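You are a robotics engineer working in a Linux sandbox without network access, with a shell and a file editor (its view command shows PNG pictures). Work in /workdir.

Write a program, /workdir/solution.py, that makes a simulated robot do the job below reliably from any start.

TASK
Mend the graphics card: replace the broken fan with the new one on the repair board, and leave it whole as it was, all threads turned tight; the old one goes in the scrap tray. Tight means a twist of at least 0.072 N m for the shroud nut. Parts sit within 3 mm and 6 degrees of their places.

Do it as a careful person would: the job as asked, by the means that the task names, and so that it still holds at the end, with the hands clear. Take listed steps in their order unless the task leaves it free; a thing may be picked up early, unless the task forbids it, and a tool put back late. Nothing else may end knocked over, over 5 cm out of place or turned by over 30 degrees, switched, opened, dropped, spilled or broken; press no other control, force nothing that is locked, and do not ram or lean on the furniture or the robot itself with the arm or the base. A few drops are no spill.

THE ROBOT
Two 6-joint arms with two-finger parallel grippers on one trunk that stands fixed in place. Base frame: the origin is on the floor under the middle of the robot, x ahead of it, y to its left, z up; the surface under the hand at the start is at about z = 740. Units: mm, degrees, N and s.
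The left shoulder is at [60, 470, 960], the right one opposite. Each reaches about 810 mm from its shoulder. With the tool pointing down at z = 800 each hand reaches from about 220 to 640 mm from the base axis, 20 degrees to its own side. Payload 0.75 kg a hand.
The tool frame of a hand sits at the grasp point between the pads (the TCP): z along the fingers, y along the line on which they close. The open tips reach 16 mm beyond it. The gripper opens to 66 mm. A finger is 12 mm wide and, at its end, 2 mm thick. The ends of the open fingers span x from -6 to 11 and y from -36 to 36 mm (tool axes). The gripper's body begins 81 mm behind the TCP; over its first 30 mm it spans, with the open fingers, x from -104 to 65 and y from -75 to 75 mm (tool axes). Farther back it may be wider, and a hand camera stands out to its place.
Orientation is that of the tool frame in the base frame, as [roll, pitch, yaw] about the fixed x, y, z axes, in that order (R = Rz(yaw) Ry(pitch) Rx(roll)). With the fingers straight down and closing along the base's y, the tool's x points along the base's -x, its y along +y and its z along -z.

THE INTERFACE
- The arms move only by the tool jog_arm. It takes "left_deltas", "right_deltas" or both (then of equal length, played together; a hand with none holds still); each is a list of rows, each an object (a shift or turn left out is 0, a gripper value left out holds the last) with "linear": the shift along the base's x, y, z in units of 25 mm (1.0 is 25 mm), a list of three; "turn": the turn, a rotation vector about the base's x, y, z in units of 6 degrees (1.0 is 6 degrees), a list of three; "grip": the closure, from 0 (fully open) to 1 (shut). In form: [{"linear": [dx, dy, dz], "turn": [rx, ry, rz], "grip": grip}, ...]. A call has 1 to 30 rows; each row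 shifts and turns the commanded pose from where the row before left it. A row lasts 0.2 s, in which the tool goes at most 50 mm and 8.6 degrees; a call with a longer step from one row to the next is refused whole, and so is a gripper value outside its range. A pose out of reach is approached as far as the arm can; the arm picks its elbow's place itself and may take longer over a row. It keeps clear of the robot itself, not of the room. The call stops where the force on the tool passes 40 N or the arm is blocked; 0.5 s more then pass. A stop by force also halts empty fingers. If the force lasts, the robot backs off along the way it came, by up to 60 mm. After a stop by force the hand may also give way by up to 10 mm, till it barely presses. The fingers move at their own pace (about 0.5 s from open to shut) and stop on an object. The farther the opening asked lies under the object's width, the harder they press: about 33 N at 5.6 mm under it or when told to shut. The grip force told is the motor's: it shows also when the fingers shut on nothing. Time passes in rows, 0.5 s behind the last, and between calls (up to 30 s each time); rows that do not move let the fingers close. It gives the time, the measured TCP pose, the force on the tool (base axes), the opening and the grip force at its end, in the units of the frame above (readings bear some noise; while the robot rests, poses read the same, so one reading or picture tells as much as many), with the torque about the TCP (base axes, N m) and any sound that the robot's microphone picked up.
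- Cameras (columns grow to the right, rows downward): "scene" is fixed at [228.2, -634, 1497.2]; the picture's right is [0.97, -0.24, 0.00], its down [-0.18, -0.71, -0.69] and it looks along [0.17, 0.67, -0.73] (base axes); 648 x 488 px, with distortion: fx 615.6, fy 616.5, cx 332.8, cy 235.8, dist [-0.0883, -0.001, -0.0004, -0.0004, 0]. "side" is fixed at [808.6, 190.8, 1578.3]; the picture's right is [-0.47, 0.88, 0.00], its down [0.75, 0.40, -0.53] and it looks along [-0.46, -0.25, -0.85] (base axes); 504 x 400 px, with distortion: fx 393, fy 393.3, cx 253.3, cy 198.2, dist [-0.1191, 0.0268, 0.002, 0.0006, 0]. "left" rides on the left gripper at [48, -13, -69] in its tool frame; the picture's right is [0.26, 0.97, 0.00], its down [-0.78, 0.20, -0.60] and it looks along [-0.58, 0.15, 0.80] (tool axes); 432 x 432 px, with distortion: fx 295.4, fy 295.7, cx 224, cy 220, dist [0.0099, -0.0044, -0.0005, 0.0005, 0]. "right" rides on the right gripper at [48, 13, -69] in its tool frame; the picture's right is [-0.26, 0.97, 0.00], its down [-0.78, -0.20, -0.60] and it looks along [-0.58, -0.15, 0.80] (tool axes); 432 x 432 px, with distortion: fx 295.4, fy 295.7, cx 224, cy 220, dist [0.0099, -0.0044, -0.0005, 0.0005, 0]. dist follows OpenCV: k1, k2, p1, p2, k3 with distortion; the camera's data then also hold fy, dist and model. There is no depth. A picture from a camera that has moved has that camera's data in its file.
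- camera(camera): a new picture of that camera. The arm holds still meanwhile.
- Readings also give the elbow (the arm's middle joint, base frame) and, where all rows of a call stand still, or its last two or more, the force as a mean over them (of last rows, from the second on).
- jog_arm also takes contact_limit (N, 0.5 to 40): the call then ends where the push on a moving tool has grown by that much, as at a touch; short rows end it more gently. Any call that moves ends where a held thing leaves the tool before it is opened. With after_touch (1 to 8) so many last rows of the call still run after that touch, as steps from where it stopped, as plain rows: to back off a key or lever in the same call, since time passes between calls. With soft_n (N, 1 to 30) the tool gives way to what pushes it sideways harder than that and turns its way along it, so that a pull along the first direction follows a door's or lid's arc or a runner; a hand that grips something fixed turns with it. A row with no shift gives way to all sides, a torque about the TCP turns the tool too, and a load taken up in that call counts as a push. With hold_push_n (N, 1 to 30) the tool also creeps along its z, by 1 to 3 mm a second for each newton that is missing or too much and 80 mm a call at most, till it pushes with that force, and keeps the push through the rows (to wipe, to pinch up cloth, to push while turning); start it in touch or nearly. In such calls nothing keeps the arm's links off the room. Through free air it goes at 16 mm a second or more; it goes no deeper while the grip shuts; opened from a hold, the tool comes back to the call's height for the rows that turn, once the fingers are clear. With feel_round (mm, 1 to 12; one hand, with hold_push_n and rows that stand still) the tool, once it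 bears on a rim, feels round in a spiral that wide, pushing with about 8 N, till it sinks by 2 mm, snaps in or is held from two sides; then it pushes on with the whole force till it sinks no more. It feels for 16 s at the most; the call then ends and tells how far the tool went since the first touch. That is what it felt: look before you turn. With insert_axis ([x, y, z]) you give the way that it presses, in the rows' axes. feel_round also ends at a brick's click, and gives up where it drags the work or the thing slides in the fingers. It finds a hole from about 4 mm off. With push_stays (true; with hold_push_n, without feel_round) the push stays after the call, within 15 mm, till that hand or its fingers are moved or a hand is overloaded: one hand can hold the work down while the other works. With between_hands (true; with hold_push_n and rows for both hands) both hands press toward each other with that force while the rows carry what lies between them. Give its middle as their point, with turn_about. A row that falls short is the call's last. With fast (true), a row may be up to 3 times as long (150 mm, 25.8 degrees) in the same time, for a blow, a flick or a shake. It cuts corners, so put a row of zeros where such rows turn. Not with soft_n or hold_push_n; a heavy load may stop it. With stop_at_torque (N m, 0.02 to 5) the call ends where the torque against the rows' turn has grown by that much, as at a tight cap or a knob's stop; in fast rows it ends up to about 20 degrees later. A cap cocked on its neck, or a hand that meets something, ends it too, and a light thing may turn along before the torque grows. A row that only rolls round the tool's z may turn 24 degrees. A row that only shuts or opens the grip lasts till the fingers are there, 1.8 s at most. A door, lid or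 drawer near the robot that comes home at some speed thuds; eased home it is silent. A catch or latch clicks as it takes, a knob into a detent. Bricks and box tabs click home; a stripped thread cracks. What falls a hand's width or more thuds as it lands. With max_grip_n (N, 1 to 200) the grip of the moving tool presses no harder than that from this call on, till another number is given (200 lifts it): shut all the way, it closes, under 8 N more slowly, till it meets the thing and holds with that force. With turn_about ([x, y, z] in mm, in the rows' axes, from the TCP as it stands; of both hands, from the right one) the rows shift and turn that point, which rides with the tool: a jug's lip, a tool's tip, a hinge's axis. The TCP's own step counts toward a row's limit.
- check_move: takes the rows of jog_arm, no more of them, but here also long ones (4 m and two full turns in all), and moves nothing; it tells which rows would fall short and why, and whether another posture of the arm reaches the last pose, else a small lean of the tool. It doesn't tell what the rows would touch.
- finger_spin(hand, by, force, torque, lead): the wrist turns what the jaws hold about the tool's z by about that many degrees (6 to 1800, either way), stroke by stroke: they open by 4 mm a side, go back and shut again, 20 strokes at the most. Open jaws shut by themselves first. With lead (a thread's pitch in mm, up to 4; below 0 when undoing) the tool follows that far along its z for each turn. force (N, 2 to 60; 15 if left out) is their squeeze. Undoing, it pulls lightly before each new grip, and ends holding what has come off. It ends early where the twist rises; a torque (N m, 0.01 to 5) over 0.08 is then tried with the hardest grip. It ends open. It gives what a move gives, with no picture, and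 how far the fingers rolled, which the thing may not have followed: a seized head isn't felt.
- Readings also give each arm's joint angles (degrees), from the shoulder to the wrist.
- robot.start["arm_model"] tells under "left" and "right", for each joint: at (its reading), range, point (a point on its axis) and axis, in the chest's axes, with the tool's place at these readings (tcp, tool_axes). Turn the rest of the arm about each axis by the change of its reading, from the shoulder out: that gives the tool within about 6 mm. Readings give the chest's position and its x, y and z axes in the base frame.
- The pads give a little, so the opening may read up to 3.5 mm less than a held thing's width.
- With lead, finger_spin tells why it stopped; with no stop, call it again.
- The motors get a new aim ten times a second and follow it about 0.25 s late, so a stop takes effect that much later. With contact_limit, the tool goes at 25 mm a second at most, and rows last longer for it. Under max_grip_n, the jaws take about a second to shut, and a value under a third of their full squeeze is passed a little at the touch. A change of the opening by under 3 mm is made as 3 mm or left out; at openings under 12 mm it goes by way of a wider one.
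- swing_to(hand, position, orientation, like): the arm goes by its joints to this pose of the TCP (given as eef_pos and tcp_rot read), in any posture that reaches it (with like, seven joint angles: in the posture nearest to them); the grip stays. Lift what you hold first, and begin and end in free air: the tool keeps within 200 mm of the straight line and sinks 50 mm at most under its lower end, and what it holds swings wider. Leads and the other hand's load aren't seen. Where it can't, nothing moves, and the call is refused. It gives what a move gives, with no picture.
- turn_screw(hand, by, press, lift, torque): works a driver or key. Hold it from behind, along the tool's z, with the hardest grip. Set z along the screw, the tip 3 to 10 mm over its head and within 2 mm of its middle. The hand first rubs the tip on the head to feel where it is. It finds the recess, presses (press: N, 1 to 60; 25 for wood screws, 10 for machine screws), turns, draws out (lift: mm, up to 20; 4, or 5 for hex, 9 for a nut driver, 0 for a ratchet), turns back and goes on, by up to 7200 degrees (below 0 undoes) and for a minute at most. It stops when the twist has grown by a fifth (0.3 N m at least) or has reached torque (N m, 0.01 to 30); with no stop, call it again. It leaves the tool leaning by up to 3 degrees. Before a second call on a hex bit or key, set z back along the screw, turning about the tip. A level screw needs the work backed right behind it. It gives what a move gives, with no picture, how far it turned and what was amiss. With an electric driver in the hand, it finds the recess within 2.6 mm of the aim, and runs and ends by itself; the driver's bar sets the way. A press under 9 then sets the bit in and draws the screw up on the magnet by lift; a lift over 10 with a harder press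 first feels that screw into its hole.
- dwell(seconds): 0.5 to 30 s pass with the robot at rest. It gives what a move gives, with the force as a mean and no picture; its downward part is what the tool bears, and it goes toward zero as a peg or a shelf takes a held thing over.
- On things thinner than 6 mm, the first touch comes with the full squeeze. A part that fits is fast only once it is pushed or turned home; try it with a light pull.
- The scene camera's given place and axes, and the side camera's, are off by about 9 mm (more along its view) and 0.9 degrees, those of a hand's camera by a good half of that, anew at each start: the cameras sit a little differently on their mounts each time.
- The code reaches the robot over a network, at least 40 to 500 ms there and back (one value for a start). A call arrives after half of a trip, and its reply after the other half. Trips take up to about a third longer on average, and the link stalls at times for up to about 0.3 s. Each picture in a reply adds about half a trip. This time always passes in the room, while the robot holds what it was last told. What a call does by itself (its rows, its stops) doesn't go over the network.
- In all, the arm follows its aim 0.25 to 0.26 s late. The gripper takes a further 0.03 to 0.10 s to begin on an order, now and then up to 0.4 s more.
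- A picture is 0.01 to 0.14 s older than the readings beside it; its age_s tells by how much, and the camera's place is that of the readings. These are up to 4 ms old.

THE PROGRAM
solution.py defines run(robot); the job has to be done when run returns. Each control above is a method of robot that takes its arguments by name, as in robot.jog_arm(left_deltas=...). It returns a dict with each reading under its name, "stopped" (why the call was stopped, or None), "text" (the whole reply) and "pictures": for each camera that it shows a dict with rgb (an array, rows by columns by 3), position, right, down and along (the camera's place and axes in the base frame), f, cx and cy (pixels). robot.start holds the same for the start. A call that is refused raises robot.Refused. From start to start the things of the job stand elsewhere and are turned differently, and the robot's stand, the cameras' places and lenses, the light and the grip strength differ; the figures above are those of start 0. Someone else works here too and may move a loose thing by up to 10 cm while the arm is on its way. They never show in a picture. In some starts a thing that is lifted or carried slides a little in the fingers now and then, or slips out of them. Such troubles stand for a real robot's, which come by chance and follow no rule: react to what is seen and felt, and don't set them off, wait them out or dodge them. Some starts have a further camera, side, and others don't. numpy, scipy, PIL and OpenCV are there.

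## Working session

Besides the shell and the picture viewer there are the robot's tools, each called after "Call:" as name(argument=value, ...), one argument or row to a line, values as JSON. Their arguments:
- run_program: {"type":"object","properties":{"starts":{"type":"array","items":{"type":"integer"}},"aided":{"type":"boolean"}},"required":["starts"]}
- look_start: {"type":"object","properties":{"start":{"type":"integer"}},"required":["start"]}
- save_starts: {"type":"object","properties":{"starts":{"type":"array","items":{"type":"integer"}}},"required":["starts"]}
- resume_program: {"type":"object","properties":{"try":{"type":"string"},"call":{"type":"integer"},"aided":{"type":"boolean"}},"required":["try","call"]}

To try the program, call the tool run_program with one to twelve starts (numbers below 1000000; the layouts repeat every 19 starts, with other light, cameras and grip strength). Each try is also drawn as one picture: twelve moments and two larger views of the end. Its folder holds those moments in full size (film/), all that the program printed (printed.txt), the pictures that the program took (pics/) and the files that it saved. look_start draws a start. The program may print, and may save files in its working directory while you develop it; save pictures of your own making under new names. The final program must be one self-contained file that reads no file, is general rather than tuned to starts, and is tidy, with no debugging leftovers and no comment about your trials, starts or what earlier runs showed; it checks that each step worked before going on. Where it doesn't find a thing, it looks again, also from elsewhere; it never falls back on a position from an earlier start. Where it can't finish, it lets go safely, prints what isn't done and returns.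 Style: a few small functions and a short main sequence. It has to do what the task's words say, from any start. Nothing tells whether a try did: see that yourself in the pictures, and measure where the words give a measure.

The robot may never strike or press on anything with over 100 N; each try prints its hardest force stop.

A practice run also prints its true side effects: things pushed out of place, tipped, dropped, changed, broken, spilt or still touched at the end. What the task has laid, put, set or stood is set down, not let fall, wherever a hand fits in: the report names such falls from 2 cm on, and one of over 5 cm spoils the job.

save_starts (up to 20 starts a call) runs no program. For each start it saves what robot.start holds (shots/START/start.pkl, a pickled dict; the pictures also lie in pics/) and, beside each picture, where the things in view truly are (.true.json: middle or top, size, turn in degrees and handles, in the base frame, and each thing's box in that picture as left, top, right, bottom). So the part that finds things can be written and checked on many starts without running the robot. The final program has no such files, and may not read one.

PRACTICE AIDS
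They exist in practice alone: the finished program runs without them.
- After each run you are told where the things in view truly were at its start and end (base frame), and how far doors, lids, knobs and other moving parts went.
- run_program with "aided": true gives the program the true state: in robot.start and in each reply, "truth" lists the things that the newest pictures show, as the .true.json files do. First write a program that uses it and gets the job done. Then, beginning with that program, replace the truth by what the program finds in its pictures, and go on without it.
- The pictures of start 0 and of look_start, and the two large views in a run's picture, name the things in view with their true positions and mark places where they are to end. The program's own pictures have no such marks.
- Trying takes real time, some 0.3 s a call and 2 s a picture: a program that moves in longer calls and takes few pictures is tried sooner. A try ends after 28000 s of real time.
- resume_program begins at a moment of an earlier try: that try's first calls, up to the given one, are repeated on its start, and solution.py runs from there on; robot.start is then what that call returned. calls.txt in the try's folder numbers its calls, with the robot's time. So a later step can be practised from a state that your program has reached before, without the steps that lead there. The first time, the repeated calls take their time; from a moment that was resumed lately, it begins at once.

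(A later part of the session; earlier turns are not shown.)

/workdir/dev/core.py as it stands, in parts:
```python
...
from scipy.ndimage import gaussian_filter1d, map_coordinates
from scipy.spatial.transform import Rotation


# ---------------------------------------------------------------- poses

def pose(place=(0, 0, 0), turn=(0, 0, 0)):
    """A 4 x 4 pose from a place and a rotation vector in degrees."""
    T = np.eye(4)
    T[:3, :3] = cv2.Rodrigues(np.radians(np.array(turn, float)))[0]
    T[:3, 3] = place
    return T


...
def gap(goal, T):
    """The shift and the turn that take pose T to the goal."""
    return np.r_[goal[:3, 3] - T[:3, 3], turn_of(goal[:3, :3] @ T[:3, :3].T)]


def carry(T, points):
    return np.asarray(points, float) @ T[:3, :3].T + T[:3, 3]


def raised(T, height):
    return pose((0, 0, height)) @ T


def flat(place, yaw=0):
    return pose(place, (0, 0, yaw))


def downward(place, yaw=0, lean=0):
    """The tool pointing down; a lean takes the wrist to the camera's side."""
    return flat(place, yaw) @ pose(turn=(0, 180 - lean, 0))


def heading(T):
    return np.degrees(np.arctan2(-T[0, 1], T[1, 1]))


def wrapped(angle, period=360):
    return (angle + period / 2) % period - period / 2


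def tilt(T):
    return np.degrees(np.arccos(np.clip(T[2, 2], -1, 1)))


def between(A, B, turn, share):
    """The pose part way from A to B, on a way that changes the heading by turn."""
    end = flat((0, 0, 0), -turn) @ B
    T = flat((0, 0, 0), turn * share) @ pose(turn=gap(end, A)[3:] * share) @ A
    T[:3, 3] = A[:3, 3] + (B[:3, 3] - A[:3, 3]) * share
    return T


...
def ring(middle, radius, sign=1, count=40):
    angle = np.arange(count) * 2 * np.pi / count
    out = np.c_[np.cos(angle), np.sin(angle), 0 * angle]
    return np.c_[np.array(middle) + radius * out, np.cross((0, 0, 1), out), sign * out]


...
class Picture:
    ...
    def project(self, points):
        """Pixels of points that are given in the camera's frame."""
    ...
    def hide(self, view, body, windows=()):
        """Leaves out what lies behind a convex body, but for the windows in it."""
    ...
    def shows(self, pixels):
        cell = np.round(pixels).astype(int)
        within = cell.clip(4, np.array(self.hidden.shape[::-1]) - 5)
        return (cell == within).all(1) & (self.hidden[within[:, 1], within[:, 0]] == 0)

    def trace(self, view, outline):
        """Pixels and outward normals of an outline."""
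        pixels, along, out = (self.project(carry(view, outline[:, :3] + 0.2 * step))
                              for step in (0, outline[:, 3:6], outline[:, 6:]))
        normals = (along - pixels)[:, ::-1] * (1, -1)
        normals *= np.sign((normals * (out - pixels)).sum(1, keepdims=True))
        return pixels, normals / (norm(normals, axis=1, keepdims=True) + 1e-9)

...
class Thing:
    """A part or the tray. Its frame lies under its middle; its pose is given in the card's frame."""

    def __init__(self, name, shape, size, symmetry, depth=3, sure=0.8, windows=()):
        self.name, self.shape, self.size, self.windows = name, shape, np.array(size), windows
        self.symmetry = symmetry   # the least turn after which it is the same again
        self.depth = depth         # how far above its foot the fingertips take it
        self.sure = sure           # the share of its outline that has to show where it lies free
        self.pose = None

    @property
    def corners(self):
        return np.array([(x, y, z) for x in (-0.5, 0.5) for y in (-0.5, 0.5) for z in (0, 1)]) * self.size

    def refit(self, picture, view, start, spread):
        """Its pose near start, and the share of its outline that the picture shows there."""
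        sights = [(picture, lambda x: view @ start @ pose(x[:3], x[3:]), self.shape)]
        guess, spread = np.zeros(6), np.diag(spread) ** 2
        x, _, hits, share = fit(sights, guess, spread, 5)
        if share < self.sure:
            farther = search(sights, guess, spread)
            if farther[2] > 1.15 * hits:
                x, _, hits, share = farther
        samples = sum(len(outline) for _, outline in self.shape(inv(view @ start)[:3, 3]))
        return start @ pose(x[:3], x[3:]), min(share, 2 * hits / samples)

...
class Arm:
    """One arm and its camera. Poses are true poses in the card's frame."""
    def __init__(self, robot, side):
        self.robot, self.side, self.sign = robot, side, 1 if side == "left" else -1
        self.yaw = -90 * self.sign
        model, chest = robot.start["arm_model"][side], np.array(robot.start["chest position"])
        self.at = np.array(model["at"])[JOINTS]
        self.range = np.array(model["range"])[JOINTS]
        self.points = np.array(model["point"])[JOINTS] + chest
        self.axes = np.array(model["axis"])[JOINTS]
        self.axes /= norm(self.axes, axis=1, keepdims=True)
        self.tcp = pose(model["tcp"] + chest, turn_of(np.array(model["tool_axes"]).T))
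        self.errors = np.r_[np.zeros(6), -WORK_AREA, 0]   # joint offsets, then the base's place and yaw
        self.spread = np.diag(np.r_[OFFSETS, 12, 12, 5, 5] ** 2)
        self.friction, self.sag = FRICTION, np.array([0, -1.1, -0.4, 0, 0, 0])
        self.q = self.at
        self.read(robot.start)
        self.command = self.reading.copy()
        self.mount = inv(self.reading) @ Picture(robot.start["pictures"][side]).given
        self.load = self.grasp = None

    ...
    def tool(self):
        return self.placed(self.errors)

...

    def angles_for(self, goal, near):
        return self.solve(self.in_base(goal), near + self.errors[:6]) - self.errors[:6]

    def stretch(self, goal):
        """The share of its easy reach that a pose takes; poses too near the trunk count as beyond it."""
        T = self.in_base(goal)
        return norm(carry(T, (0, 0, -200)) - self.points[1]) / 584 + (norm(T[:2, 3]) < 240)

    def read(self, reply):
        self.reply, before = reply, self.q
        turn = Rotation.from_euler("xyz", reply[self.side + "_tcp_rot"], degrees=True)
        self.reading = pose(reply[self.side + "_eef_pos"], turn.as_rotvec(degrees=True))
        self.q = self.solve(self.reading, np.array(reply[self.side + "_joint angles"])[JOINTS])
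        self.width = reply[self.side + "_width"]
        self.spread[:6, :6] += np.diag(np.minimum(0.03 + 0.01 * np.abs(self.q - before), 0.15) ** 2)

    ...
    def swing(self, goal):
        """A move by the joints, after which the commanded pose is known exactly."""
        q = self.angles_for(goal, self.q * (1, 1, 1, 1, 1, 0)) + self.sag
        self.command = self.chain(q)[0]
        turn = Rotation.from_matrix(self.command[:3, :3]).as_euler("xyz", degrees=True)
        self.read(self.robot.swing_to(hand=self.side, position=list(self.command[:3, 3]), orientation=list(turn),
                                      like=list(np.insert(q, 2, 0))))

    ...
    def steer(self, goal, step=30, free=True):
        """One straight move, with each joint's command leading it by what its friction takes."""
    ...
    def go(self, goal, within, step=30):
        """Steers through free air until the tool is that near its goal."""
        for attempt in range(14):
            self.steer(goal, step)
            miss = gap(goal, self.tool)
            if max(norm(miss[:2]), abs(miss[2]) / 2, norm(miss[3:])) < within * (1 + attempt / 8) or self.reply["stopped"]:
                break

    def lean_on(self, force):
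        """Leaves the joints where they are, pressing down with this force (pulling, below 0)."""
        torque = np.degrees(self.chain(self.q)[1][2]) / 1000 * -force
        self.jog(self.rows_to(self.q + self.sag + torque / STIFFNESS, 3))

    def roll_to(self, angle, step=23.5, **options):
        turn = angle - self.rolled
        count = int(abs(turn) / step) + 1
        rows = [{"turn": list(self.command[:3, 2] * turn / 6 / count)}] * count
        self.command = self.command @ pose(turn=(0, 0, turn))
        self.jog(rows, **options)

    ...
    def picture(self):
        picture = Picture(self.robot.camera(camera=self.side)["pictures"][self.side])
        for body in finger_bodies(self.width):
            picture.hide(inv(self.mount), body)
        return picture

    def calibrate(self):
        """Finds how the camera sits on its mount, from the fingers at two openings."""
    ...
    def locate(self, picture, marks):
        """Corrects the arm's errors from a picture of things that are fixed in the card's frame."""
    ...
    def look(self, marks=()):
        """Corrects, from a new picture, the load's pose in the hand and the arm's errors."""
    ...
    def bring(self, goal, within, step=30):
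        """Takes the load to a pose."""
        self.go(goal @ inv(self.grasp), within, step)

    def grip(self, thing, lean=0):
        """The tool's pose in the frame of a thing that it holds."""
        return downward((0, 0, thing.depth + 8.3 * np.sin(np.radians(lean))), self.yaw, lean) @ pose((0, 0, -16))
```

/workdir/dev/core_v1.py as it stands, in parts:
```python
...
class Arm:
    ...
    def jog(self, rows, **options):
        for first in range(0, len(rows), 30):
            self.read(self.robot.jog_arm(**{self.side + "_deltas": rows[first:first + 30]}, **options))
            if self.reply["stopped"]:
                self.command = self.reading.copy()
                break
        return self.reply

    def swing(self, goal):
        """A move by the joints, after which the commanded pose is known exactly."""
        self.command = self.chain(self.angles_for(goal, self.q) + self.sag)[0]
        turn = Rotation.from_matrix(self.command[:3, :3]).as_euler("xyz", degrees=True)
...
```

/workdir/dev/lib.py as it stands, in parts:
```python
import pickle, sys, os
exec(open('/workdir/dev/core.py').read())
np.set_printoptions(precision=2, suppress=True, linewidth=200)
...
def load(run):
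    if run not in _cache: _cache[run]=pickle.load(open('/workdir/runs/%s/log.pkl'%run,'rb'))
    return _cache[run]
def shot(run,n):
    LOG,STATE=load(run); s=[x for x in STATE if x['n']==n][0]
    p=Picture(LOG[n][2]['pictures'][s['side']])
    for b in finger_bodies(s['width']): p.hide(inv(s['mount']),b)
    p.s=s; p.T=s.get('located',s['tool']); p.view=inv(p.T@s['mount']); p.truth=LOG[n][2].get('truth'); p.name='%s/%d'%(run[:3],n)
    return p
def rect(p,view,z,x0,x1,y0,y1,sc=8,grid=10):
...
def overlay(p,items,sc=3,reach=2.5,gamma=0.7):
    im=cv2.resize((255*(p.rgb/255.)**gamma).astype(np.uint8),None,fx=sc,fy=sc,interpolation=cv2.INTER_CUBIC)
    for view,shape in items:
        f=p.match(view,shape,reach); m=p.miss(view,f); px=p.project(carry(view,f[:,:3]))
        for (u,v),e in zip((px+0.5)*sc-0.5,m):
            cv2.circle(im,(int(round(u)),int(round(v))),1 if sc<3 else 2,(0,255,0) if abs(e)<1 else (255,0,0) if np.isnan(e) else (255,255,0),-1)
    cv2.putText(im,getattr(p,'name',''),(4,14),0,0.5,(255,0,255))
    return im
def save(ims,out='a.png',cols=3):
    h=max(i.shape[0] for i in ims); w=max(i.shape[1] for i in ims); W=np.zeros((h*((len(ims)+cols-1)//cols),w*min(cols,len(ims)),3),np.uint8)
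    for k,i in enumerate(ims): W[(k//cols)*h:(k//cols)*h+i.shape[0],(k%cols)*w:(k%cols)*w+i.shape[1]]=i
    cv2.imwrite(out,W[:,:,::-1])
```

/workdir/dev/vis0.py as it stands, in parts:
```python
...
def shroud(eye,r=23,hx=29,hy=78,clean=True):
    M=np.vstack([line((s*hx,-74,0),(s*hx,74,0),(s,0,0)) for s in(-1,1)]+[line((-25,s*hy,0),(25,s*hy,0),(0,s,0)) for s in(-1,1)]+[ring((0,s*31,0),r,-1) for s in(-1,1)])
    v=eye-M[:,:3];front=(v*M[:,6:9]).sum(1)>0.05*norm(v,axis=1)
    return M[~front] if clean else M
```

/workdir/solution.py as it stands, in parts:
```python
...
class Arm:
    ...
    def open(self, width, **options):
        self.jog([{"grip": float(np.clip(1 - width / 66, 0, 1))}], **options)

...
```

View /workdir/a.png

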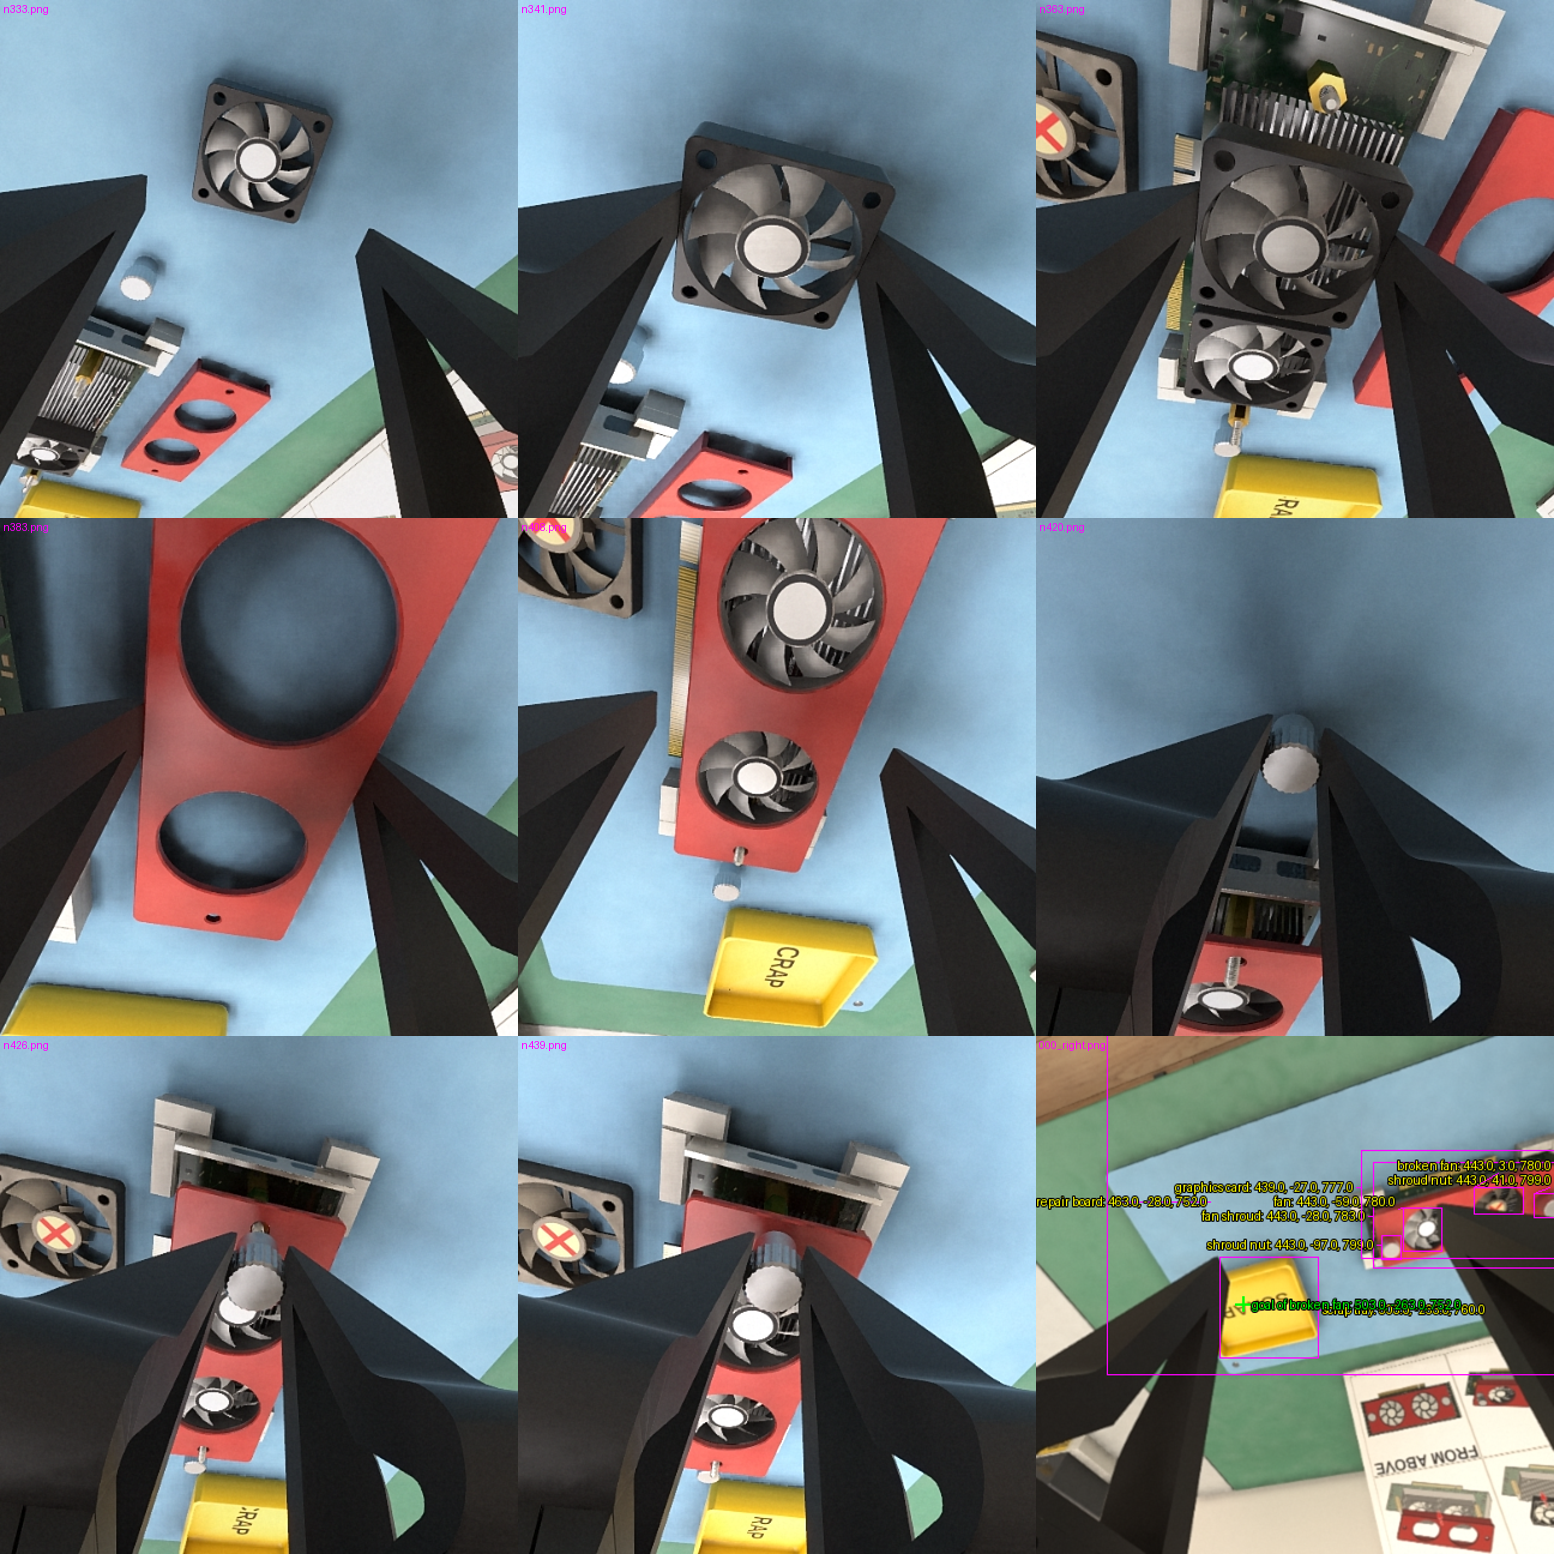

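```bash
cd /workdir && grep -l check_move runs/*/solution.py; grep -h -i -E "clear of|robot itself|own body|refus|short" runs/*/printed.txt | cut -c1-260 | sort | uniq -c | sort -rn | head -12; python3 - <<'E'
import pickle,numpy as np
for n in range(19):
    s=pickle.load(open('/workdir/shots/%d/start.pkl'%n,'rb'))
    print(n,s['left_eef_pos'],s['left_tcp_rot'],s['right_eef_pos'],s['right_tcp_rot'],s['chest position'],list(s['pictures']))
print(s['arm_model']['left']['range'],s['arm_model']['right']['range'])
E
sed -n 1,60p runs/004_start11/solution.py | tail -30 | cut -c1-200
```

```text
runs/003_start5/solution.py
runs/013_start9/solution.py
runs/014_start9/solution.py
runs/015_start9/solution.py
runs/016_start9/solution.py
runs/017_start9/solution.py
runs/018_start9/solution.py
      1 {'stopped': None, 'text': 'left hand would fall short: row 1 (row 1: the arm is stretched; short by 39.0 mm and 0.0 degrees; no clear posture reaches the last pose from here; it does with the tool turned by [-30.0, -2.0, 0.0] degrees about the base axes)', 'le
      1   # 73 jog_arm {} ['left hand out of reach, approached as far as the arm can: row 19 (row 19: joint 6 at its end (1 is at the shoulder); short by 5.0 mm and 2.0 degrees)', 'stops so far: 13, the hardest at 48 N']
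      1   # 71 jog_arm {} ["left hand out of reach, approached as far as the arm can: row 1 (row 1: the arm would meet the robot's body; short by 14.0 mm and 7.0 degrees)", 'stops so far: 12, the hardest at 41 N']
      1   # 70 jog_arm {} ["left hand out of reach, approached as far as the arm can: row 1 (row 1: the arm would meet the robot's body; short by 19.0 mm and 8.0 degrees)", 'stops so far: 12, the hardest at 41 N']
      1   # 69 jog_arm {} ["left hand out of reach, approached as far as the arm can: row 2 (row 2: the arm would meet the robot's body; short by 22.0 mm and 3.0 degrees)", 'stops so far: 12, the hardest at 41 N']
      1   # 66 jog_arm {} ["left hand out of reach, approached as far as the arm can: row 2 (row 2: the arm would meet the robot's body; short by 19.0 mm and 2.0 degrees)", 'stops so far: 11, the hardest at 41 N']
      1   # 65 jog_arm {} ["left hand out of reach, approached as far as the arm can: row 2 (row 2: the arm would meet the robot's body; short by 14.0 mm and 2.0 degrees)", 'stops so far: 11, the hardest at 41 N', 'stopped in row 3 (left hand): the arm was blocked (ha
      1   # 64 jog_arm {} ["left hand out of reach, approached as far as the arm can: row 2 (row 2: the arm would meet the robot's body; short by 14.0 mm and 2.0 degrees)", 'stops so far: 10, the hardest at 41 N', 'stopped in row 3 (left hand): the arm was blocked (ha
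      1   # 63 jog_arm {} ["left hand out of reach, approached as far as the arm can: row 2 (row 2: the arm would meet the robot's body; short by 14.0 mm and 2.0 degrees)", 'stops so far: 9, the hardest at 41 N', 'stopped in row 3 (left hand): the arm was blocked (han
      1   # 62 jog_arm {} ["left hand out of reach, approached as far as the arm can: row 2 (row 2: the arm would meet the robot's body; short by 6.0 mm and 1.0 degrees)", 'stops so far: 8, the hardest at 41 N', 'stopped in row 3 (left hand): the arm was blocked (hand
      1   # 58 jog_arm {} ["left hand out of reach, approached as far as the arm can: row 3 (row 3: the arm would meet the robot's body; short by 21.0 mm and 2.0 degrees)", 'stops so far: 7, the hardest at 41 N', 'stopped in row 4 (left hand): the arm was blocked (han
      1   # 57 jog_arm {} ["left hand out of reach, approached as far as the arm can: row 3 (row 3: the arm would meet the robot's body; short by 18.0 mm and 2.0 degrees)", 'stops so far: 6, the hardest at 41 N', 'stopped in row 4 (left hand): the arm was blocked (han
0 [335.7, 108.8, 1027.0] [179.2, -0.6, 179.9] [324.9, -136.6, 1017.4] [-179.3, -0.4, -179.8] [-0.1, 0.2, 960.0] ['scene', 'right', 'left', 'side']
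1 [343.3, 78.3, 969.5] [179.1, -0.6, 179.8] [322.2, -142.3, 1043.8] [-179.2, -0.7, -179.7] [0.0, -0.0, 960.0] ['scene', 'right', 'left', 'side']
2 [351.5, 4.2, 968.0] [179.0, -0.6, 179.7] [421.8, -323.6, 1012.6] [-179.8, -0.9, -179.8] [0.2, 0.0, 959.9] ['scene', 'right', 'left', 'side']
3 [377.9, 177.1, 1000.2] [179.5, -0.6, 179.8] [329.2, -126.1, 1033.0] [-179.3, -0.5, -179.8] [-0.0, 0.1, 960.0] ['scene', 'right', 'left', 'side']
4 [349.6, 228.8, 1038.5] [179.4, -0.6, 179.8] [275.0, -86.2, 1072.8] [-179.1, -0.5, -179.8] [0.0, -0.0, 960.1] ['scene', 'right', 'left', 'side']
5 [308.5, 173.8, 1056.9] [179.3, -0.5, 179.9] [261.9, -119.8, 1077.7] [-179.4, -0.5, -179.8] [0.0, -0.0, 959.8] ['scene', 'right', 'left', 'side']
6 [346.7, 57.8, 968.8] [179.2, -0.7, 179.7] [416.5, -348.2, 1009.4] [-179.7, -0.6, -180.0] [-0.0, -0.1, 960.1] ['scene', 'right', 'left', 'side']
7 [326.2, 261.3, 1070.2] [179.5, -0.7, 179.9] [276.6, -81.2, 1088.1] [-179.1, -0.4, -179.8] [0.3, 0.1, 959.9] ['scene', 'right', 'left', 'side']
8 [351.7, 19.6, 1011.1] [179.1, -0.5, 179.7] [397.2, -384.7, 1081.6] [-179.8, -0.9, -180.0] [0.1, 0.1, 959.9] ['scene', 'right', 'left', 'side']
9 [367.6, 196.4, 991.4] [179.5, -0.8, 179.9] [375.8, -179.6, 1008.3] [-179.3, -0.8, -179.7] [-0.0, -0.1, 960.0] ['scene', 'right', 'left', 'side']
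10 [328.2, 129.7, 1013.2] [179.2, -0.6, 179.7] [338.4, -99.2, 1046.1] [-179.4, -0.5, -179.7] [-0.0, -0.1, 960.1] ['scene', 'right', 'left', 'side']
11 [329.3, 127.1, 1000.7] [179.3, -0.5, 179.8] [453.8, -311.3, 1008.8] [-179.5, -0.9, -179.8] [-0.2, -0.0, 959.9] ['scene', 'right', 'left', 'side']
12 [323.3, 141.4, 1001.3] [179.4, -0.4, 179.8] [383.0, -223.0, 1007.2] [-179.4, -0.7, -179.8] [0.1, 0.1, 959.9] ['scene', 'right', 'left', 'side']
13 [343.1, 79.1, 1017.3] [179.2, -0.5, 179.8] [375.4, -287.1, 1087.9] [-179.5, -0.8, -179.8] [-0.0, 0.2, 960.0] ['scene', 'right', 'left', 'side']
14 [429.3, 260.2, 1017.3] [179.5, -0.8, 179.9] [272.3, -95.6, 1059.7] [-179.2, -0.5, -179.8] [-0.0, -0.0, 960.0] ['scene', 'right', 'left', 'side']
15 [263.5, 118.5, 1078.4] [179.4, -0.6, 179.8] [276.7, -81.5, 1064.5] [-179.2, -0.4, -179.7] [0.1, 0.1, 960.1] ['scene', 'right', 'left', 'side']
16 [331.3, 121.4, 1026.7] [179.4, -0.6, 179.8] [403.9, -225.5, 993.7] [-179.4, -0.7, -179.8] [-0.1, 0.1, 960.2] ['scene', 'right', 'left', 'side']
17 [355.9, 218.6, 1070.3] [179.3, -0.7, 179.9] [268.2, -104.8, 1066.6] [-179.3, -0.6, -179.7] [0.0, 0.0, 960.1] ['scene', 'right', 'left', 'side']
18 [413.6, 294.8, 1012.2] [179.7, -0.7, 180.0] [343.2, -79.7, 1019.8] [-179.2, -0.5, -179.6] [0.0, -0.1, 959.8] ['scene', 'right', 'left', 'side']
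[[-175.0, 175.0], [-104.0, 70.0], [0.0, 0.0], [2.0, 178.0], [-175.0, 175.0], [-105.0, 126.0], [-175.0, 175.0]] [[-175.0, 175.0], [-104.0, 70.0], [0.0, 0.0], [2.0, 178.0], [-175.0, 175.0], [-105.0, 126.0], [-175.0, 175.0]]
            if np.abs(d).max()<1e-3: break
        return q
    def read(s,r):
        s.r=r
        s.T=pose(r[s.side+'_eef_pos'],Rot.from_euler('xyz',r[s.side+'_tcp_rot'],degrees=True).as_rotvec(degrees=True))
        s.q=s.ik(s.T,np.array(r[s.side+'_joint angles'])[JOINTS]); s.width=r[s.side+'_width']
    def call(s,name,**k):
        r=getattr(s.robot,name)(**k); LOG.append((name,k,r)); s.read(r); return r
    def jog(s,rows,**k): return s.call('jog_arm',**{s.side+'_deltas':rows},**k)
    def steer(s,G,step=25,grip=None,**k):
        d=gap(G,s.T); n=int(max(1,np.ceil(np.linalg.norm(d[:3])/step),np.ceil(np.linalg.norm(d[3:])/7)))
        q0=q=s.q; lead=s.lead; C=s.fk(q+lead)[0]; rows=[]
        for i in range(1,n+1):
            q1=s.ik(nudged(s.T,d*i/n),q)
            lead=np.where(np.abs(q1-q)>0.03/n,s.band*np.sign(q1-q),lead*0.7)
            N=s.fk(q1+lead)[0]; e=gap(N,C); C=N; q=q1
            m=int(np.ceil(max(np.linalg.norm(e[:3])/48,np.linalg.norm(e[3:])/8.4,1e-6)))
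            rows+=[dict(linear=(e[:3]/25/m).tolist(),turn=(e[3:]/6/m).tolist()) for _ in range(m)]
        if grip is not None: rows[0]['grip']=grip
        for i in range(0,len(rows),30): r=s.jog(rows[i:i+30],**k)
        off=q+lead-s.q; dq=s.q-q0; moved=np.abs(dq)>0.1; way=np.sign(dq)
        if n==1:
            rev=moved&(s.edge==-way)
            s.band=np.where(rev,np.clip((off*way+s.band)/2,0.05,2),s.band)
        s.edge=np.where(moved,way if n==1 else np.sign(lead),s.edge)
        s.lead=np.where(moved,s.edge*s.band,np.clip(off,-s.band,s.band))
        print('  steer n',n,'err',gap(G,s.T),'dq',dq if n==1 else '','off',off,'band',s.band,r['stopped'])
        return r
    def go(s,G,tol=0.5,tries=5,**k):
        for i in range(tries):
```

```bash
cd /workdir && cat > dev/exp6.py <<'E'
def run(robot):
    L,R=Arm(robot,'left'),Arm(robot,'right')
    for A in (R,L):
        A.swing(downward((20,A.sign*350,200),A.yaw)); print(A.side,A.q,gap(downward((20,A.sign*350,200),A.yaw),A.tool))
        print('calib',A.calibrate()); A.picture()
    def ok(A,x,y,z,yaw,lean=0):
        G=downward((x,y,z),yaw,lean); d=gap(G,A.command)
        t=robot.check_move(**{A.side+'_deltas':[{'linear':list(d[:3]/25),'turn':list(d[3:]/6)}]})['text']
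        return t
    A=L
    print(ok(A,300,100,770,-90)); print(ok(A,200,100,770,-90))
    for yaw in (-135,-90,-45,-180,-215):
        for y in (-60,40,140,240):
            lo,hi=120,360
            for k in range(5):
                m=(lo+hi)/2; t=ok(A,m,y,770 if yaw>-150 else 811,yaw)
                if 'body' in t or 'itself' in t: lo=m
                else: hi=m
            print(yaw,y,lo,hi,t[:200] if 'short' in t and 'body' not in t else '')
E
cat dev/core.py dev/exp6.py dev/dbg.py > solution.py
```

```text
(no output)
```

Call:
run_program(
  starts=[11],
  aided=true,
)

```text
start 11: the program ran to its end; ended at 16 s after 114 calls; force stops 0; side effects: none; picture: runs/019_start11/film.png
truly, at the start (base frame, mm): fan shroud middle [293.0, -28.0, 783.0], turned -90.0 degrees; fan middle [336.0, 174.0, 754.0], turned -84.0 degrees; fan middle [293.0, -59.0, 780.0], turned -90.0 degrees; shroud nut middle [293.0, 41.0, 799.0], turned -90.0 degrees; shroud nut middle [293.0, -97.0, 799.0], turned -90.0 degrees; broken fan middle [293.0, 3.0, 780.0], turned -90.0 degrees; scrap tray top [353.0, -263.0, 752.0], turned -90.0 degrees; scrap tray middle [353.0, -263.0, 760.0], turned -90.0 degrees; graphics card middle [289.0, -27.0, 777.0], turned -90.0 degrees; repair board middle [313.0, -28.0, 752.0], turned -90.0 degrees; graphics card leaflet middle [613.0, -99.0, 873.0], turned -85.0 degrees
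truly, at the end (base frame, mm): fan shroud middle [293.0, -28.0, 783.0], turned -90.0 degrees; fan middle [336.0, 174.0, 754.0], turned -84.0 degrees; fan middle [293.0, -59.0, 780.0], turned -90.0 degrees; shroud nut middle [293.0, 41.0, 799.0], turned -90.0 degrees; shroud nut middle [293.0, -97.0, 799.0], turned -90.0 degrees; broken fan middle [293.0, 3.0, 780.0], turned -90.0 degrees; scrap tray top [353.0, -263.0, 752.0], turned -90.0 degrees; scrap tray middle [353.0, -263.0, 760.0], turned -90.0 degrees; graphics card leaflet middle [613.0, -99.0, 873.0], turned -85.0 degrees; graphics card middle [289.0, -27.0, 777.0], turned -90.0 degrees; repair board middle [313.0, -28.0, 752.0], turned -90.0 degrees; yellow plug middle [462.0, -727.0, 745.0], turned -90.0 degrees
right [ 20.66   1.12 110.58  -0.07  68.54 -68.96] [-1.1 -1.   0.   0.1 -0.2  0.4]
calib 0.9456066945606695
left [ 20.62   0.92 110.81  -0.08  68.2  -69.2 ] [-1.2  0.7 -0.1 -0.   0.1 -0.2]
calib 0.9872340425531915
every row is in reach
left hand would fall short: row 1 (row 1: the arm would meet the robot's body; short by 66.0 mm and 0.0 degrees; no clear posture reaches the last pose from here)
-135 -60 232.5 240.0 
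-135 40 232.5 240.0 
-135 140 232.5 240.0 
-135 240 232.5 240.0 
-90 -60 232.5 240.0 
-90 40 232.5 240.0 
-90 140 232.5 240.0 
-90 240 232.5 240.0 
-45 -60 232.5 240.0 
-45 40 232.5 240.0 
-45 140 232.5 240.0 
-45 240 232.5 240.0 
-180 -60 187.5 195.0 
-180 40 187.5 195.0 
-180 140 187.5 195.0 
-180 240 187.5 195.0 
-215 -60 217.5 225.0 
-215 40 217.5 225.0 
-215 140 217.5 225.0 
-215 240 210.0 217.5 
real 17 cpu 0.6
```

```bash
cd /workdir && cp dev/core.py dev/core_v2.py && python3 - <<'E'
s=open('dev/core.py').read()
s=s.replace('''from scipy.spatial.transform import Rotation

''','''from scipy.spatial.transform import Rotation


class Mishap(Exception):
    """A step did not go as it was meant to."""

''',1)
s=s.replace('''    def __init__(self, name, shape, size, symmetry, depth=3, sure=0.8, windows=()):''','''    def __init__(self, name, shape, size, symmetry, seat=None, rise=0, depth=3, sure=0.8, windows=()):''')
s=s.replace('''        self.depth = depth         #''','''        self.seat = seat           # its pose on the card
        self.rise = rise           # how far above its seat it meets its pins or studs
        self.depth = depth         #''')
s=s.replace('''    def refit(self, picture, view, start, spread):''','''    def sits(self, T):
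        """Whether a pose is that of its seat."""
        if T is None or self.seat is None:
            return False
        off = gap(T, self.seat)
        return norm(off[:2]) < 3 and off[2] < 1.5 and tilt(T) < 4

    def refit(self, picture, view, start, spread):''')
s=s.replace('''/ 584 + (norm(T[:2, 3]) < 240)''','''/ 584 + (T[0, 3] < 250)''')
s=s.replace('''            miss = gap(goal, self.tool)
            if max(norm(miss[:2]), abs(miss[2]) / 2, norm(miss[3:])) < within * (1 + attempt / 8) or self.reply["stopped"]:
                break
''','''            if self.reply["stopped"]:
                raise Mishap(f"the {self.side} arm was stopped: {self.reply['stopped']}")
            miss = gap(goal, self.tool)
            if max(norm(miss[:2]), abs(miss[2]) / 2, norm(miss[3:])) < within * (1 + attempt / 8):
                return
        if norm(miss[:3]) > 3 * within + 3:
            raise Mishap(f"the {self.side} arm fell short")
''')
s=s.replace('''        self.go(goal @ inv(self.grasp), within, step)
''','''        self.go(goal @ inv(self.grasp), within, step)
        if not self.holds(self.load):
            raise Mishap(f"the {self.load.name} left the fingers")

    def holds(self, thing):
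        return abs(self.width - thing.size[0] + 1) < 4
''')
open('dev/core.py','w').write(s)
E
cat > dev/job.py <<'E'


# ---------------------------------------------------------------- the job

BOARD = np.array([(-130, -320), (170, 320)])   # the repair board's corners, about the card in its brackets
STUDS = np.array([(0, 69, 0), (0, -69, 0)])
LOW, HIGH = 44, 56        # heights at which a load clears what lies on the board, and the studs
ROLL = 165                # degrees that the wrist rolls either way
GRIP, HARDEST = 20, 200   # limits of the squeeze, N
TWIST = 0.12              # N m to which a nut is tightened


class Job:
    """The things on the repair board, and what the two arms do with them, one arm at a time."""

    def __init__(self, robot):
        self.arms = [Arm(robot, "left"), Arm(robot, "right")]
        self.arm = self.arms[0]
        self.card = Thing("card", card_shape, (82, 190, 49), 360)
        self.card.pose = np.eye(4)
        self.tray = Thing("scrap tray", tray_shape, (110, 130, 25), 180)
        self.shroud = Thing("shroud", shroud_shape, (58, 156, 13), 180, flat((0, 0, 28)), 10.5,
                            windows=[ring((0, y, 12), 22)[:, :3] for y in (-31, 31)])
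        self.good, self.old, self.new = self.fans = [Thing(kind + " fan", fan_shape, (50, 50, 12), 90, rise=5.5)
                                                     for kind in ("good", "broken", "new")]
        self.nuts = [Thing(side + " nut", nut_shape, (16, 16, 20), 1, raised(flat(stud), 45.5), 4, depth=6, sure=0.58)
                     for side, stud in zip(("left", "right"), STUDS)]

    def others(self, thing):
        things = [self.card, self.tray, self.shroud] + self.fans + self.nuts
        return [other for other in things if other is not thing and other.pose is not None]

    @property
    def marks(self):
        """The things that show where the card is."""
        seated = [t for t in [self.shroud] + self.fans if t.sits(t.pose) and t is not self.arm.load]
        return [self.shroud] if self.shroud in seated else [self.card] + seated

    # -------- getting about

    def use(self, arm):
        if arm is not self.arm:
            self.arm.go(self.arm.rest, 10, 40)
            self.arm = arm

    def choose(self, thing, poses, most=16):
        """The arm and the least lean with which the thing can be held at all these poses."""
        for lean in range(0, most + 1, 4):
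            stretches = [max(arm.stretch(T @ arm.grip(thing, lean)) for T in poses) for arm in self.arms]
            if min(stretches) <= 1:
                return self.arms[int(np.argmin(stretches))], lean
        return None, 0

    def free_spot(self, thing, arms, lean=0):
        """The nearest place on the board that has room for the thing and that these arms reach."""
        places = np.mgrid[BOARD[0, 0]:BOARD[1, 0]:5, BOARD[0, 1]:BOARD[1, 1]:5].reshape(2, -1).T
        half = thing.size[:2] / 2
        free = ((places - half > BOARD[0] + 5) & (places + half < BOARD[1] - 5)).all(1)
        for other in self.others(thing):
            corners = carry(other.pose, other.corners)[:, :2]
            free &= ((places + half + 22 < corners.min(0)) | (places - half - 22 > corners.max(0))).any(1)
        for place in sorted(places[free], key=lambda place: norm(place - thing.pose[:2, 3])):
            spot = flat((*place, 0))
            if all(arm.stretch(spot @ arm.grip(thing, lean)) <= 0.99 for arm in arms):
                return spot
        raise Mishap(f"no room for the {thing.name}")

    # -------- looking

    def look_at(self, place, height):
        """A picture of a place from above, or from as near to there as the arm gets."""
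        arm = self.arm
        above = downward((place[0], place[1] + arm.sign * max(0.3 * height - 25, 0), height), arm.yaw)
        ways = [between(above, arm.rest, 0, share) for share in np.linspace(0, 1, 40)]
        arm.go(next((T for T in ways if arm.stretch(T) <= 1), arm.rest), 5, 40)
        return arm.picture()

    def sightings(self, thing, picture, levels):
        """The poses at which the picture shows something with the thing's outline."""
        view = self.arm.view
        for other in self.others(thing):
            if other in self.fans or other in self.nuts:
                picture.hide(view @ other.pose, other.corners)
        for level in levels:
            for guess in thing.spot(picture, view, level):
                T, share = thing.refit(picture, view, guess, (3, 3, 3, 2, 2, 3))
                if share > 0.85 * thing.sure:
                    yield T

    def find(self, thing, near, levels=(0,)):
        """Looks for a thing around a place and then all over the board, and makes sure from close by."""
        places = [(near[0], near[1] + y) for y in (0, 90, -90)]
        places += sorted([(20, y) for y in range(-260, 261, 130)], key=lambda place: abs(place[1] - near[1]))
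        for place in places:
            self.use(min(self.arms, key=lambda arm: arm.stretch(downward((*place, 0))) % 1 - 0.1 * (arm is self.arm)))
            self.arm.open(66)
            for guess in list(self.sightings(thing, self.look_at(place, 200), levels)):
                picture = self.look_at(guess[:2, 3], guess[2, 3] + 110)
                T, share = thing.refit(picture, self.arm.view, guess, (4, 4, 3, 2, 2, 3))
                if share > 0.85 * thing.sure:
                    thing.pose = T
                    return
        raise Mishap(f"the {thing.name} is nowhere to be seen")

    def sees(self, thing, spread=(3, 3, 1.5, 0.7, 0.7, 3)):
        """Corrects the thing's pose from a new picture, and tells whether it is still there."""
        picture = self.arm.picture()
        self.arm.locate(picture, self.marks)
        T, share = thing.refit(picture, self.arm.view, thing.pose, spread)
        if share > 0.7 * thing.sure:
            thing.pose = T
        return share > 0.7 * thing.sure

    def find_card(self, arm):
        """Ties an arm's frame to the card, by the shroud."""
        self.use(arm)
        for place in [(x, arm.sign * y) for x in (0, 80) for y in (0, 90, -90)]:
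            guess = next(self.sightings(self.shroud, self.look_at(place, 200), [28]), None)
            if guess is not None:
                arm.anchor(flat((*guess[:2, 3], 0), heading(guess)))
                self.shroud.pose = self.shroud.seat
                if all(arm.locate(self.look_at((0, arm.sign * y), z), self.marks) for y, z in ((30, 170), (30, 110))):
                    return
        raise Mishap("the card is nowhere to be seen")

    def find_broken_fan(self):
        """The broken fan is the one whose hub bears the yellow label."""
        picture = self.look_at((0, self.arm.sign * 30), 110)
        seats = [flat((0, y, 26)) for y in (-31, 31)]
        hubs = [picture.sample("warm", self.arm.view @ seat, ring((0, 0, 11.65), 4.5)[:, :3]).mean() for seat in seats]
        if not abs(hubs[0] - hubs[1]) > 25:
            raise Mishap("neither fan shows as the broken one")
        self.good.seat = self.good.pose = seats[int(np.argmin(hubs))]
        self.new.seat = self.old.seat = self.old.pose = seats[int(np.argmax(hubs))]

    # -------- handling

    def pick(self, thing, arm, lean):
        self.use(arm)
        arm.open(min(66, thing.size[0] + 12))
        for height, within, step in ((80, 3, 40), (25, 1.5, 10), (0, 1, 5)):
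            arm.go(raised(thing.pose @ arm.grip(thing, lean), height), within, step)
            if not self.sees(thing):
                thing.lost = True
                raise Mishap(f"the {thing.name} is not where it was")
        arm.open(0, max_grip_n=GRIP)
        if not arm.holds(thing):
            raise Mishap(f"the fingers missed the {thing.name}")
        arm.load, arm.grasp = thing, inv(arm.tool) @ thing.pose
        arm.look()
        arm.bring(raised(thing.pose, 8), 3, 3)

    def ferry(self, goal):
        """Carries the load to above its goal, no higher than it has to be."""
        arm = self.arm
        start = arm.tool @ arm.grasp
        way = [between(start, goal, wrapped(heading(goal) - heading(start)), share) for share in np.linspace(0, 1, 30)]
        over = [(np.abs(carry(inv(T), STUDS)[:, :2]) < arm.load.size[:2] / 2 + 12).all(1).any() for T in way]
        for i, T in enumerate(way):
            if i in (0, len(way) - 1) or len(set(over[i - 1:i + 2])) > 1:
                T[2, 3] = HIGH if over[i] else LOW
                arm.bring(T, 3, 25 if i else 6)
            if i in (0, len(way) - 1):
                arm.look(self.marks)

    def set_down(self, goal):
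        arm = self.arm
        arm.bring(raised(goal, 5), 2, 8)
        arm.steer(raised(goal, -3) @ inv(arm.grasp), 2, free=False)

    def seat(self):
        """Lowers the load onto its pins or studs, and tries anew where it comes to stand on them."""
        arm, thing = self.arm, self.arm.load
        for x, y in [(0, 0), (0, 0), (0, 0), (0.8, 0), (-0.8, 0), (0, 0.8), (0, -0.8)]:
            goal = flat((x, y, 0)) @ thing.seat
            arm.bring(raised(goal, thing.rise + 4), 1.2, 5)
            arm.look(self.marks)
            arm.bring(raised(goal, thing.rise + 2), 0.5, 2)
            arm.steer(raised(goal, -3) @ inv(arm.grasp), 1.5, free=False)
            arm.look(self.marks)
            if thing.sits(arm.tool @ arm.grasp):
                return
        arm.bring(raised(thing.seat, thing.rise + 4), 2, 5)
        raise Mishap(f"the {thing.name} does not go home")

    def release(self):
        """Lets the load go, rises, and sees where it lies."""
        arm, thing = self.arm, self.arm.load
        thing.pose = arm.tool @ arm.grasp
        arm.lean_on(0)
        arm.open(min(66, thing.size[0] + 12))
        arm.load = None
        arm.go(raised(arm.tool, 30), 3, 6)
        thing.lost = not self.sees(thing, (1.5, 1.5, 1.5, 2, 2, 2))
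        self.rise()

    def rise(self):
        self.arm.go(raised(self.arm.tool, max(100 - self.arm.tool[2, 3], 0)), 5, 10)

    def park(self, thing, arms=()):
        """Puts a thing on the board, within reach of these arms."""
        if not self.arm.load:
            arm, lean = self.choose(thing, [thing.pose], 32)
            if not arm:
                raise Mishap(f"the {thing.name} is out of reach")
            self.pick(thing, arm, lean)
        spot = self.free_spot(thing, [self.arm, *arms])
        self.ferry(spot)
        self.set_down(spot)
        self.release()

    def fetch(self, thing, goal):
        """Takes a thing to above its goal; where no arm reaches both, one arm lays it out for the other."""
        if thing.lost:
            self.find(thing, thing.pose[:2, 3], (0, 26))
            thing.lost = False
        if not self.choose(thing, [thing.pose, goal])[0]:
            self.park(thing, self.arms)
        arm, lean = self.choose(thing, [thing.pose, goal])
        if not arm:
            raise Mishap(f"the {thing.name} is out of reach")
        self.pick(thing, arm, lean)
        self.ferry(goal)

    def recover(self):
        """Ends with an empty hand, clear of the work."""
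        arm, thing = self.arm, self.arm.load
        if thing and arm.holds(thing):
            self.park(thing)
        elif thing:
            thing.pose, thing.lost, arm.load = arm.tool @ arm.grasp, True, None
        arm.open(min(66, arm.width + 14))
        self.rise()

    # -------- nuts

    def reach_nut(self, nut):
        arm = self.choose(nut, [nut.seat], 32)[0]
        self.use(arm)
        arm.open(28)
        for height, within, step in ((110, 2, 40), (85, 1, 10)):
            arm.go(downward((*nut.seat[:2, 3], height), arm.yaw), within, step)
            if not arm.look(self.marks):
                raise Mishap("the card is not where it was")

    def take_nut(self, nut, roll, height, squeeze):
        """A new grip on a nut on its stud, with the wrist rolled to an angle."""
        arm = self.arm
        arm.open(28)
        arm.lean_on(0)
        arm.roll_to(roll)
        arm.go(downward((*nut.seat[:2, 3], height), heading(arm.tool)), 0.9, 4)
        arm.open(0, max_grip_n=squeeze)
        if not arm.holds(nut):
            raise Mishap(f"the fingers missed the {nut.name}")

    def leave_nut(self, nut):
        arm = self.arm
        arm.open(28)
        arm.lean_on(0)
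        arm.go(raised(arm.tool, 25), 3, 6)
        arm.roll_to(arm.rolled - wrapped(arm.yaw - heading(arm.tool)) % 360 + 360 * (arm.rolled < 0))

    # -------- steps

    def prepare(self):
        for arm in self.arms[::-1]:
            arm.swing(arm.rest)
            if arm.calibrate() < 0.6:
                raise Mishap(f"the {arm.side} camera does not show its fingers")

    def survey(self):
        left, right = self.arms
        self.find_card(right)
        self.find(self.tray, (20, -230))
        self.find_card(left)
        self.find_broken_fan()
        self.find(self.new, (20, 230))

    def take_off(self, nut):
        arm = self.arm
        if nut.pose is None or nut.sits(nut.pose):
            self.reach_nut(nut)
            arm = self.arm
            for stroke in range(8):
                self.take_nut(nut, ROLL, min(63 + 0.65 * stroke, 67), GRIP if stroke else HARDEST)
                arm.lean_on(-1.5)
                arm.roll_to(-ROLL)
            self.leave_nut(nut)
            nut.pose = nut.seat
            self.park(nut)

    def lay_aside(self, thing):
        if thing.sits(thing.pose):
            self.park(thing)

    def scrap(self, fan):
        goal = flat((*self.tray.pose[:2, 3], 4))
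        self.fetch(fan, goal)
        self.set_down(goal)
        self.release()

    def install(self, thing):
        self.fetch(thing, thing.seat)
        self.seat()
        self.release()
        if thing.lost or not thing.sits(thing.pose):
            raise Mishap(f"the {thing.name} is not seated")

    def tighten(self, nut):
        self.reach_nut(nut)
        arm = self.arm
        for stroke in range(14):
            self.take_nut(nut, -ROLL, max(63, 67 - 0.65 * stroke), GRIP)
            arm.lean_on(2)
            arm.roll_to(ROLL, stop_at_torque=0.08)
            if arm.reply["stopped"]:
                self.take_nut(nut, 0, max(63, 67 - 0.65 * stroke), HARDEST)
                arm.lean_on(1)
                arm.roll_to(45, 3, stop_at_torque=TWIST)
                if arm.reply["stopped"]:
                    self.leave_nut(nut)
                    self.rise()
                    return
        raise Mishap(f"the {nut.name} does not get tight")

    def withdraw(self):
        self.arm.go(self.arm.rest, 10, 40)

    def persist(self, step, *things):
        """Does a step, anew after each mishap."""
        for _ in range(4):
            try:
                step(*things)
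                return True
            except Mishap as mishap:
                print(mishap)
                self.recover()
        return False


def run(robot):
    job = Job(robot)
    left, right = job.nuts
    steps = [(job.prepare,), (job.survey,), (job.take_off, left), (job.take_off, right), (job.lay_aside, job.shroud),
             (job.scrap, job.old), (job.install, job.new), (job.install, job.shroud),
             (job.install, right), (job.tighten, right), (job.install, left), (job.tighten, left)]
    while steps and job.persist(*steps[0]):
        steps.pop(0)
    for step, *things in steps:
        print("not done:", step.__name__.replace("_", " "), *(thing.name for thing in things))
    job.withdraw()
E
python3 - <<'E'
s=open('/workdir/dev/core.py').read()
s=s.replace('''        self.pose = None

    @property
    def corners''','''        self.pose, self.lost = None, False

    @property
    def corners''')
s=s.replace('''        self.yaw = -90 * self.sign
''','''        self.yaw = -90 * self.sign
        self.rest = downward((20, 350 * self.sign, 200), self.yaw)
''')
s=s.replace('''    def angles_for(self''','''    def anchor(self, T):
        """Makes a flat pose the origin of the arm's frame."""
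        base = inv(T) @ flat(self.errors[6:9], self.errors[9])
        self.errors[6:] = *base[:3, 3], heading(base)

    def angles_for(self''')
s=s.replace('''    def trace(self, view, outline):''','''    def sample(self, layer, view, points):
        """A layer's values at those of the points that show."""
        pixels = self.project(carry(view, points))
        return map_coordinates(self.layers[layer], pixels[self.shows(pixels)].T[::-1], order=1)

    def trace(self, view, outline):''')
open('/workdir/dev/core.py','w').write(s)
E
```

```text
(no output)
```

```bash
cd /workdir && cat > dev/t10.py <<'E'
exec(open('/workdir/dev/lib.py').read())
nut=Thing('nut',nut_shape,(16,16,20),1,depth=6,sure=0.58)
ims=[]
for run in ('013_start9','018_start9'):
  LOG,STATE=load(run)
  for s in STATE:
    T=s.get('located',s['tool'])
    if abs(abs(T[1,3])-69)<5 and T[2,3]>60 and s['width']>20 and s['n'] < (224 if run<'014' else 9999):
        p=shot(run,s['n'])
        for z in (41,45.5):
            P,sh=nut.refit(p,p.view,flat((0,69*np.sign(T[1,3]),z)),(1,1,2.5,1,1,1))
            print(run,s['n'],T[:3,3],z,P[:3,3],'%.2f'%sh)
        ims.append(overlay(p,[(p.view@P,nut_shape)],3)[250:950,300:1000])
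save(ims[:8],'a.png',4)
E
python3 dev/t10.py
cat > dev/t11.py <<'E'
exec(open('/workdir/dev/lib.py').read())
ims=[]
for z in (30,36,42):
  for run,n in (('016_start9',363),('016_start9',346),('016_start9',335)):
    p=shot(run,n); ims.append(rect(p,p.view,z,-55,55,65,110,5))
save(ims,'b.png',3)
E
python3 dev/t11.py
```

```text
013_start9 10 [ -0.44  70.21 109.94] 41 [ 0.18 68.99 41.01] 0.33
013_start9 10 [ -0.44  70.21 109.94] 45.5 [ 0.2  69.8  44.17] 0.36
013_start9 14 [ 0.5  67.99 86.55] 41 [ 0.12 69.15 40.92] 0.32
013_start9 14 [ 0.5  67.99 86.55] 45.5 [ 0.19 68.9  45.78] 0.21
013_start9 16 [-0.12 68.18 62.4 ] 41 [ 0.   69.27 40.92] 0.28
013_start9 16 [-0.12 68.18 62.4 ] 45.5 [-0.14 70.25 43.16] 0.28
013_start9 98 [ -1.69 -68.62 108.21] 41 [  0.   -69.01  41.15] 0.28
013_start9 98 [ -1.69 -68.62 108.21] 45.5 [ -0.23 -69.82  44.08] 0.26
013_start9 101 [  0.17 -68.82  84.23] 41 [  0.12 -69.27  41.08] 0.34
013_start9 101 [  0.17 -68.82  84.23] 45.5 [  0.52 -68.93  45.49] 0.21
013_start9 103 [ -0.89 -69.81  62.82] 41 [ -0.01 -69.32  41.38] 0.29
013_start9 103 [ -0.89 -69.81  62.82] 45.5 [  0.5  -68.78  46.72] 0.16
018_start9 754 [ 1.01 67.93 88.73] 41 [ 0.07 69.42 40.45] 0.30
018_start9 754 [ 1.01 67.93 88.73] 45.5 [ 0.16 69.08 44.82] 0.28
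```

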